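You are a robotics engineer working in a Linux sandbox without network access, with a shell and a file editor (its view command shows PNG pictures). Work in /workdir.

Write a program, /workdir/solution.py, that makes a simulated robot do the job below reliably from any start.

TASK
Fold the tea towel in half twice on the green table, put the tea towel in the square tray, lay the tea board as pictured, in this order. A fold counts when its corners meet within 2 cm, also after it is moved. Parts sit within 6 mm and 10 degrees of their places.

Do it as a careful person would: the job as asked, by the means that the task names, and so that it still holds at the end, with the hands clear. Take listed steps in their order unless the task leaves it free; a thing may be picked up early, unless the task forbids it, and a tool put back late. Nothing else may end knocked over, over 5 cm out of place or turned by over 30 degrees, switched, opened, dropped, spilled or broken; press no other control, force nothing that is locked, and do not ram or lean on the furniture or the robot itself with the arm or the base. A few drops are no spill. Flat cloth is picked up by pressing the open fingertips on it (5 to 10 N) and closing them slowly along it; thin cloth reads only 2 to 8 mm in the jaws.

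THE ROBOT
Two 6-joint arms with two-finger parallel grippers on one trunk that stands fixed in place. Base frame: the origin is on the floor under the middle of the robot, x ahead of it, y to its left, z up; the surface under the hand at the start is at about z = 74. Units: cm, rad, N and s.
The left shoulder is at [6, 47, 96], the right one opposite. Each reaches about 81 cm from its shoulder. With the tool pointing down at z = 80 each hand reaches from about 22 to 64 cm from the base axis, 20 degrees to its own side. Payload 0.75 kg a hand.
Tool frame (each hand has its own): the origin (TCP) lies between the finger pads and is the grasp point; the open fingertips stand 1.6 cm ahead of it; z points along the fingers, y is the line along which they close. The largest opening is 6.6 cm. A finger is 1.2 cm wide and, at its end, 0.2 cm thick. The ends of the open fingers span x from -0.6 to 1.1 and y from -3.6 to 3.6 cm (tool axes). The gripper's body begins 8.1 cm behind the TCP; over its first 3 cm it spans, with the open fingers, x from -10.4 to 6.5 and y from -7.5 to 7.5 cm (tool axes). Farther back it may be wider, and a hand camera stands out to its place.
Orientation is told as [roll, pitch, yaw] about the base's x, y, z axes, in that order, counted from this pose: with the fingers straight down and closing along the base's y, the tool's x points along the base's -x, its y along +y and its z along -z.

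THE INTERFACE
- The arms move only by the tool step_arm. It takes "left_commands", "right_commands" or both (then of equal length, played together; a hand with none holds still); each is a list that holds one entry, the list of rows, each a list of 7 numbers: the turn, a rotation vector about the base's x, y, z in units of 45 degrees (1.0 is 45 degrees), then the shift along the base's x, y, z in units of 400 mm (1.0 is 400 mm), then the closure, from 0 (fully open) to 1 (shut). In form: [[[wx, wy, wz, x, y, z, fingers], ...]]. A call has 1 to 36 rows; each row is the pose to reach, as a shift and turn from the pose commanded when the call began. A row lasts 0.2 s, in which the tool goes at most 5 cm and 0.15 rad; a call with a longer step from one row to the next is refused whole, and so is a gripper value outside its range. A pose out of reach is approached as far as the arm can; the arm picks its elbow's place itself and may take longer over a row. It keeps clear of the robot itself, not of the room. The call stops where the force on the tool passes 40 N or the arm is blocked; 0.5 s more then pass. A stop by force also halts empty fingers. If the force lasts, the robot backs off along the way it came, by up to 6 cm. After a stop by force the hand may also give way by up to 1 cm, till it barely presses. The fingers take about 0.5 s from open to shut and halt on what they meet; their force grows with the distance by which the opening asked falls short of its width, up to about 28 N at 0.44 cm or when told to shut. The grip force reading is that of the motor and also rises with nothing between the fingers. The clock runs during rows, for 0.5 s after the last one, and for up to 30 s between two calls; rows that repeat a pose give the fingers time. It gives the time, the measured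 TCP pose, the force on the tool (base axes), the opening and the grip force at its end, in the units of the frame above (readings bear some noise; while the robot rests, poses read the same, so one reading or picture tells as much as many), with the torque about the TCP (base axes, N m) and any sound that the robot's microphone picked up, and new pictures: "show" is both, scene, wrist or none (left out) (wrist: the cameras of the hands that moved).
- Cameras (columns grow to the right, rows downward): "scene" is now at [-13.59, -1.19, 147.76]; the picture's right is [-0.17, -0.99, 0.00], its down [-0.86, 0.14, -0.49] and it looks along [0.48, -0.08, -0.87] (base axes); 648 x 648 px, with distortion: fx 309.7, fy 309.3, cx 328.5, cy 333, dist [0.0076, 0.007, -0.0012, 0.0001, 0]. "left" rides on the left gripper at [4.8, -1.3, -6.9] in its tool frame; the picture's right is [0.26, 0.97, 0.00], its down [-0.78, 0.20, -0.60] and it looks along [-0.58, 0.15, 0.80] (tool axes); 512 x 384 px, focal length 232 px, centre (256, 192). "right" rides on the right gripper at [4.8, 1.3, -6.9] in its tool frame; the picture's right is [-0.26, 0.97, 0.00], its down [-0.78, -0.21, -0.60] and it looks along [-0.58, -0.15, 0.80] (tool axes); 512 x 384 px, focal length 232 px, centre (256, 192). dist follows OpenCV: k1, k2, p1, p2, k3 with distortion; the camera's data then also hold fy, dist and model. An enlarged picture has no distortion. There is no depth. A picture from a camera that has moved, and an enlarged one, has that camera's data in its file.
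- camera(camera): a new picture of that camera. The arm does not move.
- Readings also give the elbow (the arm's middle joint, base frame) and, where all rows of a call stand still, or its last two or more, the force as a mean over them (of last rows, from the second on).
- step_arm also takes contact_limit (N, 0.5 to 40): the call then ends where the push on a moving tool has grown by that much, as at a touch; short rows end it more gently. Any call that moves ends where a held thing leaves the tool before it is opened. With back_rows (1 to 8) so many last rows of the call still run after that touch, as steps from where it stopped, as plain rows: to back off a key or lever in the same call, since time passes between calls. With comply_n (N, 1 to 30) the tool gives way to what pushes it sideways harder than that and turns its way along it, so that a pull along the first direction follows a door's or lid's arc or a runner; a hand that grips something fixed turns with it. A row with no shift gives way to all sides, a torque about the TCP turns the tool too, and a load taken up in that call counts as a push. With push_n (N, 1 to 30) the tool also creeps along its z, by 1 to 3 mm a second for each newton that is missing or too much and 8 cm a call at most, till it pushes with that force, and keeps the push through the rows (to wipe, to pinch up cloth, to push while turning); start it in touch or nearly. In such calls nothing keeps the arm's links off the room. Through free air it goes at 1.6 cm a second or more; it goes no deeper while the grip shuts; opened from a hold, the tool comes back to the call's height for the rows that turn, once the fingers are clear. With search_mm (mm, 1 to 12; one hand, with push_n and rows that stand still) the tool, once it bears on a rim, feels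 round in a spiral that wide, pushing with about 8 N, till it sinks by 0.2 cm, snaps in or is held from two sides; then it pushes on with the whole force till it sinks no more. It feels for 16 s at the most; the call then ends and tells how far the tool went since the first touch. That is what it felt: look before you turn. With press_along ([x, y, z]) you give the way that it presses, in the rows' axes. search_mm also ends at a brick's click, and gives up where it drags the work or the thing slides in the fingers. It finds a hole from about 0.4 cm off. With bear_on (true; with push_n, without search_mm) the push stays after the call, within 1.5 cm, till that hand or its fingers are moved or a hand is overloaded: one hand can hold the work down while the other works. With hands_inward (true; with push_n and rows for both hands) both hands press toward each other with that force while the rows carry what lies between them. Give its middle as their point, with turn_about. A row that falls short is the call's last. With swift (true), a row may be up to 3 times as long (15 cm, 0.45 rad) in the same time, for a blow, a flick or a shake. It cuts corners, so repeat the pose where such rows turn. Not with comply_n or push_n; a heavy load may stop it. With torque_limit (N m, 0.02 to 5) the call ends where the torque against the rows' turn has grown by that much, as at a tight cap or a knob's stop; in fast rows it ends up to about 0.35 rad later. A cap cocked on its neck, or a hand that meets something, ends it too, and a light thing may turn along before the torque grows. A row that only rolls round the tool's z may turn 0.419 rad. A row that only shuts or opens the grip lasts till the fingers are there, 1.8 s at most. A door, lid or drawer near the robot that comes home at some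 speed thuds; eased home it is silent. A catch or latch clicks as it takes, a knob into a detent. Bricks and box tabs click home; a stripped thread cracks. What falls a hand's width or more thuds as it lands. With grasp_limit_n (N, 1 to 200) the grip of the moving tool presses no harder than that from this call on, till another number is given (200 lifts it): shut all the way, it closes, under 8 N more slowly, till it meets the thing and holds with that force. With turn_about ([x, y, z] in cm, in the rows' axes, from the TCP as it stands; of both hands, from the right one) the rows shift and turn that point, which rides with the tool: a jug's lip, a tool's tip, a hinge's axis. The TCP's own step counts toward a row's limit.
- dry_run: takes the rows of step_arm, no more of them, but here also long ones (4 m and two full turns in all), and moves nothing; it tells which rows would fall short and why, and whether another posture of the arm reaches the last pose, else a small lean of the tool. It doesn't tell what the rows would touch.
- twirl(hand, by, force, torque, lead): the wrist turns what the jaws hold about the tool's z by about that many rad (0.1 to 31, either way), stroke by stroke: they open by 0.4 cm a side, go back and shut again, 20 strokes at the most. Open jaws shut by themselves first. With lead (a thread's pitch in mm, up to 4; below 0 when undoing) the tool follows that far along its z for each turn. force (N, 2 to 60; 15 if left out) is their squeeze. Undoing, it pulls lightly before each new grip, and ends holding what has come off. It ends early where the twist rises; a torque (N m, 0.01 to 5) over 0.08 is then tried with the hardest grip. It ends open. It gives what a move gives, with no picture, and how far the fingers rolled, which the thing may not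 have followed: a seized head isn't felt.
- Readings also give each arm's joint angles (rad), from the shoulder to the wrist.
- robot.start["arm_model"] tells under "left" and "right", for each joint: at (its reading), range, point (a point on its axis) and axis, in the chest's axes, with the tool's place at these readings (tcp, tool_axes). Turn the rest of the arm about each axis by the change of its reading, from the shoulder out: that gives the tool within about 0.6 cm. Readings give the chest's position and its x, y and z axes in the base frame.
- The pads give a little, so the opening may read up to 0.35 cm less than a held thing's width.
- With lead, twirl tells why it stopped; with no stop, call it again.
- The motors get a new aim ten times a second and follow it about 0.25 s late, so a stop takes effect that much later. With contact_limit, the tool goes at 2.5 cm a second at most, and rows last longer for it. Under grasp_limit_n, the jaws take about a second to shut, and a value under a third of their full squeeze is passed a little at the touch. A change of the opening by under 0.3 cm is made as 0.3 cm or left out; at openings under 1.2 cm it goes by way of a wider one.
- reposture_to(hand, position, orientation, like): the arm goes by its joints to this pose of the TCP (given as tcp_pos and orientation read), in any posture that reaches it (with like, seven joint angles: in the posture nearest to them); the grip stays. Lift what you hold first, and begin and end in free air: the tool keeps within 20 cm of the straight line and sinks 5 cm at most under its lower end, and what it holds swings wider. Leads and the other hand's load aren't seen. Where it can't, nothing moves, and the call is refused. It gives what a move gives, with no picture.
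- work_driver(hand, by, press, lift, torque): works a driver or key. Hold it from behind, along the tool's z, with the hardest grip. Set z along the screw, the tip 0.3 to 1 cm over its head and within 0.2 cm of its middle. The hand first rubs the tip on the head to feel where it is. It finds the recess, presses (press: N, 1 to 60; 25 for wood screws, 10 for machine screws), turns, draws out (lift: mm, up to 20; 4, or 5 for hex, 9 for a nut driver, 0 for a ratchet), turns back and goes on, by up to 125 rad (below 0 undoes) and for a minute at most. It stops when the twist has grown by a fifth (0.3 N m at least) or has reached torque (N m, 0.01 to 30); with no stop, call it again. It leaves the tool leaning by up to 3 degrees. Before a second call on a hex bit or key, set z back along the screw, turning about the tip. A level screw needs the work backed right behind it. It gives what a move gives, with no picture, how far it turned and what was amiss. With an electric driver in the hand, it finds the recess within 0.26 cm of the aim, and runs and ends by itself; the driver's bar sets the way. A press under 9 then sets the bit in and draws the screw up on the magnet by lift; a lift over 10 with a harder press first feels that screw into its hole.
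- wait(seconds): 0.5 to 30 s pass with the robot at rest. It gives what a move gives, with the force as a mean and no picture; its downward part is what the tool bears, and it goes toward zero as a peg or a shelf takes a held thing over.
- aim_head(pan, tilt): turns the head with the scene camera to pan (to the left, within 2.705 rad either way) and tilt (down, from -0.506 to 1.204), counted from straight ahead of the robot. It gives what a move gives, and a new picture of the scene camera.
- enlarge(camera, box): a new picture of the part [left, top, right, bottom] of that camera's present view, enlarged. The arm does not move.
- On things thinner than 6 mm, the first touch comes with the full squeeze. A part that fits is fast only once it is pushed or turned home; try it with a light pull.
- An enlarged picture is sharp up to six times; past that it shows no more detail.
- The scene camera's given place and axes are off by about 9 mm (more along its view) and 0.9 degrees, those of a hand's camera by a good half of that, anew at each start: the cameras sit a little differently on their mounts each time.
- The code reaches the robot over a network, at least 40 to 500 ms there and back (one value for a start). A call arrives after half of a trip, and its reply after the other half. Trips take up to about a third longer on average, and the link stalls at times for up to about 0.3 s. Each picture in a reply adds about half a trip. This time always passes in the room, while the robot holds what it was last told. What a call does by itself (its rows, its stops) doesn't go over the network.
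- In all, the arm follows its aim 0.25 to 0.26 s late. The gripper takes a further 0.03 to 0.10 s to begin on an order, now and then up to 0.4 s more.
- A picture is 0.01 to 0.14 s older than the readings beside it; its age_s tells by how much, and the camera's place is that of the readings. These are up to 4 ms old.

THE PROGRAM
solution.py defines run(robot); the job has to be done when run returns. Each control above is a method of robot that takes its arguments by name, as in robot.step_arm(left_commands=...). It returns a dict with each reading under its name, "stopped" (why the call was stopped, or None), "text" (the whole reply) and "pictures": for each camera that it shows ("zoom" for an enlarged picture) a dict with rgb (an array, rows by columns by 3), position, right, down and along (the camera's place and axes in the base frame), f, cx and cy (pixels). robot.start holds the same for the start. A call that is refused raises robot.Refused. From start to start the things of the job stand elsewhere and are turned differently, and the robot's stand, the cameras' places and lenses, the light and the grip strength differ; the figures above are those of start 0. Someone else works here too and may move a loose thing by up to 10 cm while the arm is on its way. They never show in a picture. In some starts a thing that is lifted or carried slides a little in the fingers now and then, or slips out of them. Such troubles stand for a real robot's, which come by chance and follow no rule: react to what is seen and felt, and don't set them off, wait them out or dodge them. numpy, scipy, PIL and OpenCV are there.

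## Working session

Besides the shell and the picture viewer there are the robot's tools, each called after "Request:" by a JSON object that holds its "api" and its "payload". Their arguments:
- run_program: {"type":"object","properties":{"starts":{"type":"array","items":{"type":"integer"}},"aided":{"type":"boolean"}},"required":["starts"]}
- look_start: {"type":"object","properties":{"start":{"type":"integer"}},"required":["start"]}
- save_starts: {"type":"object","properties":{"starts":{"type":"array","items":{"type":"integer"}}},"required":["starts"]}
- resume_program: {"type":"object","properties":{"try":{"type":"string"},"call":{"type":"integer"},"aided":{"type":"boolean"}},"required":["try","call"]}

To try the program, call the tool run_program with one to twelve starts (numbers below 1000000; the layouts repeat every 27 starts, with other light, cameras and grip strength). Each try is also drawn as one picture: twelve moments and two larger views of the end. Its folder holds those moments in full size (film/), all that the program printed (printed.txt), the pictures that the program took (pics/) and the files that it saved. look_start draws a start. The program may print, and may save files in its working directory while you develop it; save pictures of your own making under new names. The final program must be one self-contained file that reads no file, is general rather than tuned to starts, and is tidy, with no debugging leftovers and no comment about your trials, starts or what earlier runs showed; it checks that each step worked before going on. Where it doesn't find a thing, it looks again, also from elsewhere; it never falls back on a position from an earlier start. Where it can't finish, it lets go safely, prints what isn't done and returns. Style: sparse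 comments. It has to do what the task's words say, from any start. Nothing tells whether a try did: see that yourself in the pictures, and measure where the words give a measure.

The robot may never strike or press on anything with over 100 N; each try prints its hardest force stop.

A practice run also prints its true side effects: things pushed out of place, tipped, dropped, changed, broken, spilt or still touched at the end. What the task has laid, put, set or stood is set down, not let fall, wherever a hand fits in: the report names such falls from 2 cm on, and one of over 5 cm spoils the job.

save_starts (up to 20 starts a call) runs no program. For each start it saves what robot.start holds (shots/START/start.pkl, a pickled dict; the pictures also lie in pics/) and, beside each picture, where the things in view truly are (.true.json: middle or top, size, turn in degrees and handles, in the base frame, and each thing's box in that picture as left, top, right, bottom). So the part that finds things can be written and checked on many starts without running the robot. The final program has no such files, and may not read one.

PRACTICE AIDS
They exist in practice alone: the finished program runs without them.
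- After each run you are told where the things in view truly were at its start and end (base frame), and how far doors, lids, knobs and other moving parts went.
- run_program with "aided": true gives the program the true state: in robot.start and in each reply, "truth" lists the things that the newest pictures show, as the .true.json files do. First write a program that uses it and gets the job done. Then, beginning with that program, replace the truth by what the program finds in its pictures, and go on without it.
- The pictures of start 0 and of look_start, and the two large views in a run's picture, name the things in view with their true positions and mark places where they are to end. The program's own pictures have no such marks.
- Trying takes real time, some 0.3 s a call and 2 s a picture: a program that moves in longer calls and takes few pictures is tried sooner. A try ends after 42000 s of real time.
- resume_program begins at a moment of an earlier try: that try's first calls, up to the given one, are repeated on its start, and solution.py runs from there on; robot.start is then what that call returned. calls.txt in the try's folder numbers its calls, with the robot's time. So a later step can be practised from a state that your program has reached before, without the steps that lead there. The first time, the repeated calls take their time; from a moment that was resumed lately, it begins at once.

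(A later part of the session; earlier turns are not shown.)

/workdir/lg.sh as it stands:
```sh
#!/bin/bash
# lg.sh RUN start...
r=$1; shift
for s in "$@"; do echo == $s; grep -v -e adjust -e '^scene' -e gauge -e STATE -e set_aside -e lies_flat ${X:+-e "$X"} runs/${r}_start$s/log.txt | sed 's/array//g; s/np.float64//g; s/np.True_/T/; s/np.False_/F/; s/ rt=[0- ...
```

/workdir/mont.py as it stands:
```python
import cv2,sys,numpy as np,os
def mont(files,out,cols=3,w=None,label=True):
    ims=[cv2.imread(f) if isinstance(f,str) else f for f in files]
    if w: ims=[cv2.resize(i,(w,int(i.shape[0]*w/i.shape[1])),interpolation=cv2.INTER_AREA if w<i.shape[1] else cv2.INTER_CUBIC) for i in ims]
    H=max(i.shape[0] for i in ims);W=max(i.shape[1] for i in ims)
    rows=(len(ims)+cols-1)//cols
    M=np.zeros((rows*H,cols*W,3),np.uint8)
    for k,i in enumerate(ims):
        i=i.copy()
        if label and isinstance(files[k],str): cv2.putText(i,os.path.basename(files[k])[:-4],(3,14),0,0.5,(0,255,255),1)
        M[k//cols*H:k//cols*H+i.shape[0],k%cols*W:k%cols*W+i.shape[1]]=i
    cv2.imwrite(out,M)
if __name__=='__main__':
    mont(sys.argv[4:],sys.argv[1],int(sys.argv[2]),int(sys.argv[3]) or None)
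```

View /workdir/pics/a.png

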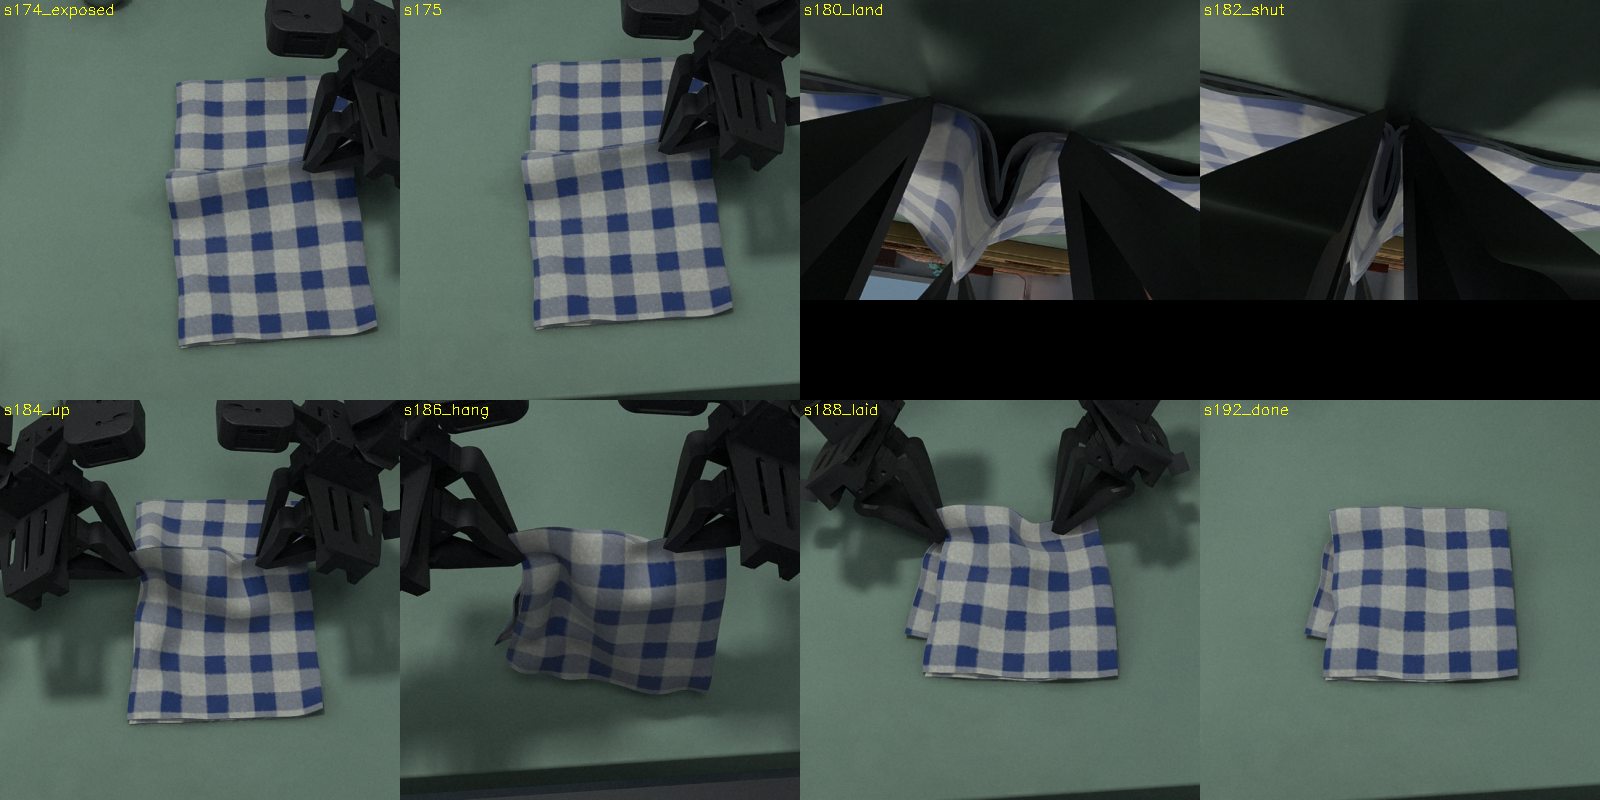

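```bash
cd /workdir; ls; wc -l src/*.py exp/*.py; cat build.sh; cat r.sh
```

```text
L.py
build.sh
calfit.py
calmod.py
calmod2.py
calplan.py
calrep.py
col.py
cv.py
data
det.py
exp
fake.py
ff.py
fr.py
fz.py
kin.py
kinfit.py
last.sh
lg.sh
mont.py
obs.pkl
off.py
pics
plans.py
potp.py
prof.py
r.sh
runs
sc.py
seq.py
shots
show_truth.py
sight.pkl
slots
solution.py
src
start0
t.py
tp.py
tp2.py
vis.py
zz.py
   461 src/a_core.py
   195 src/b_board.py
   129 src/c_things.py
   167 src/d_scene.py
   133 src/e_porter.py
   263 src/f_hands.py
   144 src/g_cloth.py
   422 src/h_folder.py
   103 exp/dev.py
    15 exp/e1.py
     4 exp/e10.py
     6 exp/e11.py
     7 exp/e12.py
    18 exp/e13.py
    22 exp/e14.py
    25 exp/e15.py
     8 exp/e16.py
    13 exp/e17.py
     6 exp/e18.py
    12 exp/e19.py
    22 exp/e2.py
    10 exp/e3.py
    25 exp/e4.py
     6 exp/e5.py
    24 exp/e6.py
    22 exp/e7.py
    16 exp/e8.py
    17 exp/e9.py
    67 exp/lib0.py
    96 exp/t2.py
    25 exp/t3.py
    10 exp/t4.py
    29 exp/t5.py
    57 exp/t6.py
    50 exp/t7.py
    18 exp/t8.py
    86 exp/tl.py
  2733 total
#!/bin/bash
# build.sh            -> final; build.sh exp/eN.py -> with dev hooks
cd /workdir
if [ -z "$1" ]; then cat src/*.py > solution.py; else cat src/*.py exp/dev.py "$@" > solution.py; fi
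python3 -c "import ast;ast.parse(open('solution.py').read())"
#!/bin/bash
# show the newest run: log + montage of snaps
d=$(ls -d runs/[0-9]* | sort | tail -1); n=$(basename $d); date +%H:%M; ./lg.sh ${n%_start*} ${n#*_start}; python3 mont.py pics/a.png ${1:-3} ${2:-450} $(ls $d/s[0-9]*.png | tail -n +${3:-2})
```

```bash
cd /workdir; cat src/a_core.py
```

```text
"""Fold the tea towel twice, put it in the tray, then lay the tea board. Units: cm, rad, N."""
from dataclasses import dataclass
from functools import cache, cached_property
from itertools import islice

import cv2
import numpy as np
from scipy import ndimage
from scipy.optimize import least_squares
from scipy.sparse import coo_matrix
from scipy.sparse.csgraph import dijkstra
from scipy.spatial.distance import cdist
from scipy.spatial.transform import Rotation

TABLE = 74.0
HANDS = ("left", "right")
SHOULDER = {"left": np.array([6.0, 47.0, 96.0]), "right": np.array([6.0, -47.0, 96.0])}
UPPER_ARM, FOREARM, HAND_LENGTH = 30.585, 30.0, 20.0
TIP = 1.6
JAW = 6.6
UP = np.array([0.0, 0.0, 1.0])
FINGERS_DOWN = np.diag([-1.0, 1.0, -1.0])
FLANGE = np.array([[0.0, 0.0, 1.0], [0.0, 1.0, 0.0], [-1.0, 0.0, 0.0]])
WORK_AREA = (16.0, -70.0), (90.0, 56.0)
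PARK = {"left": np.array([30.0, 45.0, 104.0]), "right": np.array([26.0, -52.0, 104.0])}


class Trouble(Exception):
    """A step did not work out."""


# ---------------------------------------------------------------- geometry

def norm(v):
    return np.linalg.norm(v, axis=-1)


def unit(v):
    return v / np.maximum(norm(v), 1e-9)[..., None]


def wrap(angle):
    return (angle + np.pi) % (2 * np.pi) - np.pi


def heading(angle):
    return np.stack([np.cos(angle), np.sin(angle)], -1)


def angle_of(v):
    return np.arctan2(v[..., 1], v[..., 0])


def at(xy, z):
    xy = np.asarray(xy, float)[..., :2]
    return np.concatenate([xy, np.broadcast_to(z, xy.shape[:-1])[..., None]], -1)


def turn(vector):
    return cv2.Rodrigues(np.array(vector, float))[0]


def turn_vector(matrix):
    return Rotation.from_matrix(matrix).as_rotvec()


def rx(a):
    return turn([a, 0, 0])


def ry(a):
    return turn([0, a, 0])


def rz(a):
    return turn([0, 0, a])


def tool(yaw, lean=0.0, toward=0.0):
    """Tool axes: turned by yaw about the vertical, then the fingers leant toward a heading."""
    return turn([lean * np.sin(toward), -lean * np.cos(toward), 0]) @ rz(yaw) @ FINGERS_DOWN


def bearing(hand, point):
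    return angle_of(np.asarray(point)[:2] - SHOULDER[hand][:2])


def lean_and_yaw(hand, position, axes):
    """Split tool axes into a lean vector and a yaw on the branch that the wrist can roll to."""
    side = np.cross(-UP, axes[:, 2])
    lean = unit(side) * np.arctan2(norm(side), -axes[2, 2])
    yaw = angle_of((turn(-lean) @ axes @ FINGERS_DOWN)[:, 0])
    waist = bearing(hand, position - HAND_LENGTH * axes[:, 2])
    return np.append(lean[:2], waist + wrap(yaw - waist))


def forward(hand, q):
    waist = rz(q[0])
    forearm = waist @ ry(q[1] + q[2] - np.pi / 2)
    wrist = SHOULDER[hand] + UPPER_ARM * (waist @ ry(q[1]))[:, 2] + FOREARM * forearm[:, 0]
    axes = forearm @ rx(q[3]) @ ry(q[4]) @ rx(q[5]) @ FLANGE
    return wrist + HAND_LENGTH * axes[:, 2], axes


def inverse(hand, position, axes):
    wrist = position - HAND_LENGTH * axes[:, 2] - SHOULDER[hand]
    waist = angle_of(wrist)
    cosine = (wrist @ wrist - UPPER_ARM ** 2 - FOREARM ** 2) / (2 * UPPER_ARM * FOREARM)
    elbow = np.arccos(np.clip(cosine, -1, 1))
    shoulder = (np.arctan2(norm(wrist[:2]), wrist[2])
                - np.arctan2(FOREARM * np.sin(elbow), UPPER_ARM + FOREARM * np.cos(elbow)))
    m = (rz(waist) @ ry(shoulder + elbow - np.pi / 2)).T @ axes @ FLANGE.T
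    return np.array([waist, shoulder, elbow, np.arctan2(m[1, 0], -m[2, 0]),
                     np.arccos(np.clip(m[0, 0], -1, 1)), np.arctan2(m[0, 1], m[0, 2])])


# An arm's errors: six encoder offsets, turn and shift of its camera, shift and tilt of its base, the shoulder's sag.
ARM_SPREAD = np.r_[0.012, 0.008, 0.008, 0.04, 0.03, 0.05, [0.007] * 3, [0.4] * 3, 0.45, 0.25, 0.12, 0.003, 0.003, 0.001]
ARM_USUAL = np.r_[np.zeros(17), 0.0015]


def joint_errors(q, errors):
    moment = np.sin(q[1]) + 0.7 * np.sin(q[1] + q[2]) + 0.2 * np.sin(q[1] + q[2] + q[4])
    return errors[:6] + [0, errors[17] * moment, 0, 0, 0, 0]


def true_pose(hand, position, axes, errors):
    q = inverse(hand, position, axes)
    position, axes = forward(hand, q + joint_errors(q, errors))
    tilt = turn([errors[15], errors[16], 0])
    return SHOULDER[hand] + errors[12:15] + tilt @ (position - SHOULDER[hand]), tilt @ axes


def nominal_pose(hand, position, axes, errors):
    tilt = turn([errors[15], errors[16], 0]).T
    q = inverse(hand, SHOULDER[hand] + tilt @ (position - SHOULDER[hand] - errors[12:15]), tilt @ axes)
    return forward(hand, q - joint_errors(q, errors))


def friction(q):
    """How far each joint trails its aim while it slides."""
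    return np.array([0.0027, 0.0128 + 0.0116 * abs(np.sin(q[1])), 0.008, 0.0015, 0.004, 0.0026])


def sag(q):
    return np.array([0.0, 0.03 * np.sin(q[1]), 0.0, 0.0, 0.0, 0.0])


def within_limits(aims):
    """Split the steps of all hands where one is too long for a row."""
    split = {hand: rows[:1] for hand, rows in aims.items()}
    for k in range(len(next(iter(aims.values()))) - 1):
        steps = {hand: (rows[k + 1][0] - rows[k][0], turn_vector(rows[k + 1][1] @ rows[k][1].T))
                 for hand, rows in aims.items()}
        count = 1 + int(max(max(norm(shift) / 4.9, norm(spin) / 0.147) for shift, spin in steps.values()))
        for hand, (shift, spin) in steps.items():
            position, axes, _ = aims[hand][k]
            split[hand] += [(position + part * shift, turn(part * spin) @ axes, aims[hand][k + 1][2])
                            for part in np.arange(1, count + 1) / count]
    return split


def strain(hand, position, axes):
    """How near a pose is to the arm's limits: 0 is easy, above 1 is out of reach."""
    q = inverse(hand, position, axes)
    stretch = norm(position - HAND_LENGTH * axes[:, 2] - SHOULDER[hand])
    return max(0.0, (stretch - 55) / 4.3, (21 - stretch) / 4, (q[1] - 1.25) / 0.14, (abs(q[3]) - 1.0) / 0.6,
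               (q[4] - 1.8) / 0.27, (0.45 - q[4]) / 0.25, (abs(q[5]) - 2.2) / 0.6)


def lean_to_reach(hand, point, stretch=58.0):
    """The least outward lean that brings the TCP to a point."""
    toward = bearing(hand, point)
    for lean in np.arange(0, 1.3, 0.02):
        if norm(point - HAND_LENGTH * tool(0, lean, toward)[:, 2] - SHOULDER[hand]) < stretch:
            break
    return lean


def reaching(hand, point, yaw):
    return tool(yaw, lean_to_reach(hand, point), bearing(hand, point))


# ---------------------------------------------------------------- pictures

class View:
    """A picture with its pinhole camera; axes holds right, down and along as columns."""

    def __init__(self, rgb, f, centre, position, axes, green=None):
        self.rgb, self.f, self.centre = rgb, f, np.asarray(centre, float)
        self.position, self.axes, self.green = position, axes, green

    @classmethod
    def of(cls, picture):
        u, _, v = np.linalg.svd(np.stack([picture[k] for k in ("right", "down", "along")], 1))
        return cls(picture["rgb"], picture["f"], [picture["cx"] - 0.5, picture["cy"] - 0.5],
                   np.array(picture["position"], float), u @ v)

    def placed(self, position, axes, green=None):
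        return View(self.rgb, self.f, self.centre, position, axes, green)

    def table_colour(self):
        colours = Grid(*WORK_AREA, 0.5).rectify(self, self.rgb, TABLE).reshape(-1, 3).astype(np.float32)
        red, green, blue = colours.T
        return np.median(colours[(2 * green > 1.06 * (red + blue)) & (green > 0.95 * red) & (green > 40)], 0) + 2

    @cached_property
    def levels(self):
        """Log colours, with the green table at zero."""
        return np.log((cv2.GaussianBlur(self.rgb.astype(np.float32), (0, 0), 1.0) + 2) / self.green)

    @cached_property
    def tones(self):
        light = self.levels[..., 1]
        red, blue = self.levels[..., 0] - light, self.levels[..., 2] - light
        grey = (red > 0.06) & (red < 0.3) & (blue > -0.08) & (blue < 0.3)
        clay = (red > 0.4) & (red + blue > 0.33)
        cloth = (red + blue > 0.12) & (red < 0.26) & (blue > 0.0)
        masks = {"green": np.hypot(red, blue) < 0.085, "clay": clay, "dark clay": clay & (light < -1.45),
                 "wood": (blue < -0.25) & (np.abs(red + blue) < 0.2), "white": grey & (light > -0.45),
                 "steel": grey | ((light < -1.2) & (red < 0.4) & (blue > -0.1)), "cloth": cloth,
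                 "blue": cloth & (blue > 0.125), "navy": cloth & (blue > 0.33), "lit": light > -0.4,
                 "seen": self.rgb.max(-1) > 0}
        return {name: mask.astype(np.float32) for name, mask in masks.items()}

    def project(self, points):
        local = (points - self.position) @ self.axes
        return self.centre + self.f * local[..., :2] / np.maximum(local[..., 2:], 0.1)

    def ray(self, pixels):
        return at((np.asarray(pixels) - self.centre) / self.f, 1.0) @ self.axes.T

    def on_plane(self, pixels, z):
        rays = self.ray(pixels)
        return self.position + rays * ((z - self.position[2]) / np.minimum(rays[..., 2:], -1e-3))

    def pixels_per_cm(self, points):
        return self.f / np.maximum((points - self.position) @ self.axes[:, 2], 0.1)

    def inside(self, pixels, margin=1):
        return np.all((pixels >= margin) & (pixels < np.array(self.rgb.shape[1::-1]) - 1 - margin), -1)


def sample(image, pixels):
    pixels = np.asarray(pixels, np.float32)
    return cv2.remap(image, pixels[..., 0], pixels[..., 1], cv2.INTER_LINEAR)


def disc(radius):
    size = 2 * int(round(radius)) + 1
    return cv2.getStructuringElement(cv2.MORPH_ELLIPSE, (size, size))


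def grown(mask, radius):
    return cv2.dilate(np.uint8(mask), disc(radius)) > 0


def shrunk(mask, radius):
    return cv2.erode(np.uint8(mask), disc(radius)) > 0


class Grid:
    """A patch of a level plane as an array: rows along x, columns along y."""

    def __init__(self, low, high, step):
        self.low, self.step = np.asarray(low, float), step
        axes = [np.arange(a, b, step) for a, b in zip(low, high)]
        self.xy = np.stack(np.meshgrid(*axes, indexing="ij"), -1)
        self.shape = self.xy.shape[:2]

    def rectify(self, view, image, z):
        return sample(image, view.project(at(self.xy, z)))

    def read(self, image, xy):
        index = (np.asarray(xy)[..., :2] - self.low) / self.step
        flat = ndimage.map_coordinates(image, index.reshape(-1, 2).T, order=1)
        return flat.reshape(index.shape[:-1])

    def index(self, xy):
        index = np.round((np.asarray(xy)[..., :2] - self.low) / self.step).astype(int)
        return tuple(np.moveaxis(np.clip(index, 0, np.array(self.shape) - 1), -1, 0))

    def distance_to(self, mask):
        return cv2.distanceTransform(np.uint8(~mask), cv2.DIST_L2, cv2.DIST_MASK_PRECISE).clip(0, 1e3) * self.step

    def outline(self, mask):
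        return self.low + self.step * cv2.convexHull(np.argwhere(mask).astype(np.int32))[:, 0]

    def peak(self, image):
        return self.xy[np.unravel_index(np.argmax(image), self.shape)]

    def ring_mean(self, image, inner, outer):
        n = int(outer / self.step) + 1
        radius = np.hypot(*np.mgrid[-n:n + 1, -n:n + 1]) * self.step
        kernel = ((radius >= inner) & (radius <= outer)).astype(np.float32)
        return cv2.filter2D(image.astype(np.float32), -1, kernel / kernel.sum(), borderType=cv2.BORDER_CONSTANT)


# ---------------------------------------------------------------- the robot

class Rig:
    """The robot in true coordinates: readings and commands pass through the calibration."""

    def __init__(self, robot):
        self.robot, self.reading = robot, robot.start
        self.errors = {hand: ARM_USUAL for hand in HANDS}
        self.head_errors = np.zeros(6)
        self.closure = {hand: 0.0 for hand in HANDS}
        self.aim = {hand: self.joints(hand) - sag(self.joints(hand)) for hand in HANDS}
        self.lens = {name: View.of(picture) for name, picture in robot.start["pictures"].items()}
        self.green = {name: view.table_colour() for name, view in self.lens.items()}
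        self.mount = {}
        for hand in HANDS:
            position, axes = self.read_pose(hand)
            self.mount[hand] = (axes.T @ (self.lens[hand].position - position), axes.T @ self.lens[hand].axes)

    def read_pose(self, hand):
        axes = Rotation.from_euler("xyz", self.reading[hand + "_orientation"]).as_matrix() @ FINGERS_DOWN
        return np.array(self.reading[hand + "_tcp_pos"]), axes

    def pose(self, hand):
        return true_pose(hand, *self.read_pose(hand), self.errors[hand])

    def position(self, hand):
        return self.pose(hand)[0]

    def axes(self, hand):
        return self.pose(hand)[1]

    def opening(self, hand):
        return self.reading[hand + "_opening"]

    def true_camera(self, camera, view, errors=None):
        """Where a camera really is, given the place that came with its picture."""
        if camera == "scene":
            errors = self.head_errors if errors is None else errors
            return view.position + errors[3:], turn(errors[:3]) @ view.axes
        errors = self.errors[camera] if errors is None else errors
        offset, turned = self.mount[camera]
        axes = view.axes @ turned.T
        position, axes = true_pose(camera, view.position - axes @ offset, axes, errors)
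        return position + axes @ (offset + errors[9:12]), axes @ turned @ turn(errors[6:9])

    def calibrated(self, camera, view):
        return view.placed(*self.true_camera(camera, view), self.green[camera])

    def camera_now(self, camera):
        lens = self.lens[camera]
        if camera != "scene":
            position, axes = self.read_pose(camera)
            lens = lens.placed(position + axes @ self.mount[camera][0], axes @ self.mount[camera][1])
        return self.calibrated(camera, lens)

    def aim_head(self, pan, tilt):
        self.reading = self.robot.aim_head(pan=pan, tilt=tilt)
        self.lens["scene"] = View.of(self.reading["pictures"]["scene"])

    def raw_look(self, camera, points, margin=0.0):
        """A picture enlarged on some points, with a margin in cm round them."""
        lens = self.camera_now(camera)
        size = np.array(lens.rgb.shape[1::-1])
        points = np.reshape(points, (-1, 3))
        pixels, pad = lens.project(points), margin * lens.pixels_per_cm(points)[:, None]
        low, high = (pixels - pad).min(0), (pixels + pad).max(0)
        box = size * np.clip(np.max((high - low) / size), 1 / 6, 1)
        if box[0] > 0.9 * size[0] and camera != "scene":
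            return View.of(self.robot.camera(camera=camera)["pictures"][camera])
        corner = np.clip((low + high - box) / 2, 0, size - box)
        reply = self.robot.enlarge(camera=camera, box=[int(v) for v in (*corner, *(corner + box))])
        return View.of(reply["pictures"]["zoom"])

    def look(self, camera, points, margin=0.0):
        return self.calibrated(camera, self.raw_look(camera, points, margin))

    def raw_panorama(self):
        """The whole work area as one sharp picture of the scene camera."""
        tiles = [self.raw_look("scene", at([[21, y + 19], [21, y - 19], [96, y]], TABLE), 2) for y in (-44, -6, 32)]
        f = max(tile.f for tile in tiles)
        lows = [-tile.centre * f / tile.f for tile in tiles]
        highs = [low + np.array(tile.rgb.shape[1::-1]) * f / tile.f for low, tile in zip(lows, tiles)]
        origin = np.min(lows, 0)
        size = tuple((np.max(highs, 0) - origin).astype(int).tolist())
        canvas = np.zeros((size[1], size[0], 3), np.uint8)
        for tile, low in zip(tiles, lows):
            affine = np.c_[np.eye(2) * f / tile.f, low - origin]
            covered = cv2.warpAffine(np.full(tile.rgb.shape[:2], 255, np.uint8), affine, size) == 255
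            canvas[covered] = cv2.warpAffine(tile.rgb, affine, size)[covered]
        return View(canvas, f, -origin, tiles[0].position, tiles[0].axes)

    def joints(self, hand):
        return inverse(hand, *self.read_pose(hand))

    def play(self, tracks, **options):
        """Run rows of true (position, axes, closure) for one or both hands; tells why it stopped."""
        before = {hand: self.joints(hand) for hand in tracks}
        aims, ends = {}, {}
        for hand, rows in tracks.items():
            q = before[hand]
            slack = np.clip(q - sag(q) - self.aim[hand], -friction(q), friction(q))
            aims[hand] = [(*forward(hand, q - slack - sag(q)), self.closure[hand])]
            for position, axes, closure in rows:
                last, q = q, inverse(hand, *nominal_pose(hand, position, axes, self.errors[hand]))
                slack = np.clip(slack - 8 * wrap(q - last), -friction(q), friction(q))
                aims[hand].append((*forward(hand, q - slack - sag(q)), closure))
            ends[hand] = q, slack
        stopped = self.send(within_limits(aims), options)
        for hand in tracks:
            q, (end, slack) = self.joints(hand), ends[hand]
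            slid = (np.abs(q - before[hand]) > 0.004) & (np.abs(slack) >= friction(end)) | ("push_n" in options)
            self.aim[hand] = q - sag(q) - np.clip(slack + ~slid * (q - end), -friction(q), friction(q))
        return stopped

    def send(self, aims, options):
        for first in range(0, len(next(iter(aims.values()))) - 1, 36):
            commands = {}
            for hand, rows in aims.items():
                (position, axes, _), *rows = rows[first:first + 37]
                commands[hand + "_commands"] = [[
                    [*(turn_vector(a @ axes.T) / (np.pi / 4)).tolist(), *((p - position) / 40).tolist(),
                     float(np.clip(closure, 0, 1))] for p, a, closure in rows]]
                self.closure[hand] = rows[-1][2]
            self.reading = self.robot.step_arm(**commands, **options)
            if self.reading["stopped"]:
                return self.reading["stopped"]
        return None

    def move(self, goals, speed=4.2, spin=0.125, rows=1, **options):
        """Go through waypoints (position, axes, opening) in straight lines; None keeps a value."""
        state = {}
        for hand in goals:
            position, axes = self.pose(hand)
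            state[hand] = np.r_[position, lean_and_yaw(hand, position, axes), self.closure[hand]]
        tracks = {hand: [] for hand in goals}
        for waypoints in zip(*goals.values()):
            ends = {}
            for hand, (position, axes, opening) in zip(goals, waypoints):
                end = ends[hand] = state[hand].copy()
                if position is not None:
                    end[:3] = position
                if axes is not None:
                    end[3:6] = lean_and_yaw(hand, end[:3], axes)
                if opening is not None:
                    end[6] = 1 - opening / JAW
            count = int(np.ceil(max(rows, *(max(norm((ends[h] - state[h])[:3]) / speed,
                                                norm((ends[h] - state[h])[3:6]) / spin) for h in goals))))
            for hand in goals:
                for s in np.linspace(state[hand], ends[hand], count + 1)[1:]:
                    tracks[hand].append((s[:3], turn([s[3], s[4], 0]) @ tool(s[5]), s[6]))
            state = ends
        return self.play(tracks, **options)

    def go(self, hand, position=None, axes=None, opening=None, **options):
        return self.move({hand: [(position, axes, opening)]}, **options)

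    def park(self, hands=HANDS):
        goals = {}
        for hand in hands:
            position = self.position(hand)
            raised = at(position, max(position[2], 92))
            goals[hand] = [(raised, None, None), (PARK[hand], tool(bearing(hand, PARK[hand])), JAW)]
        self.move(goals)
```

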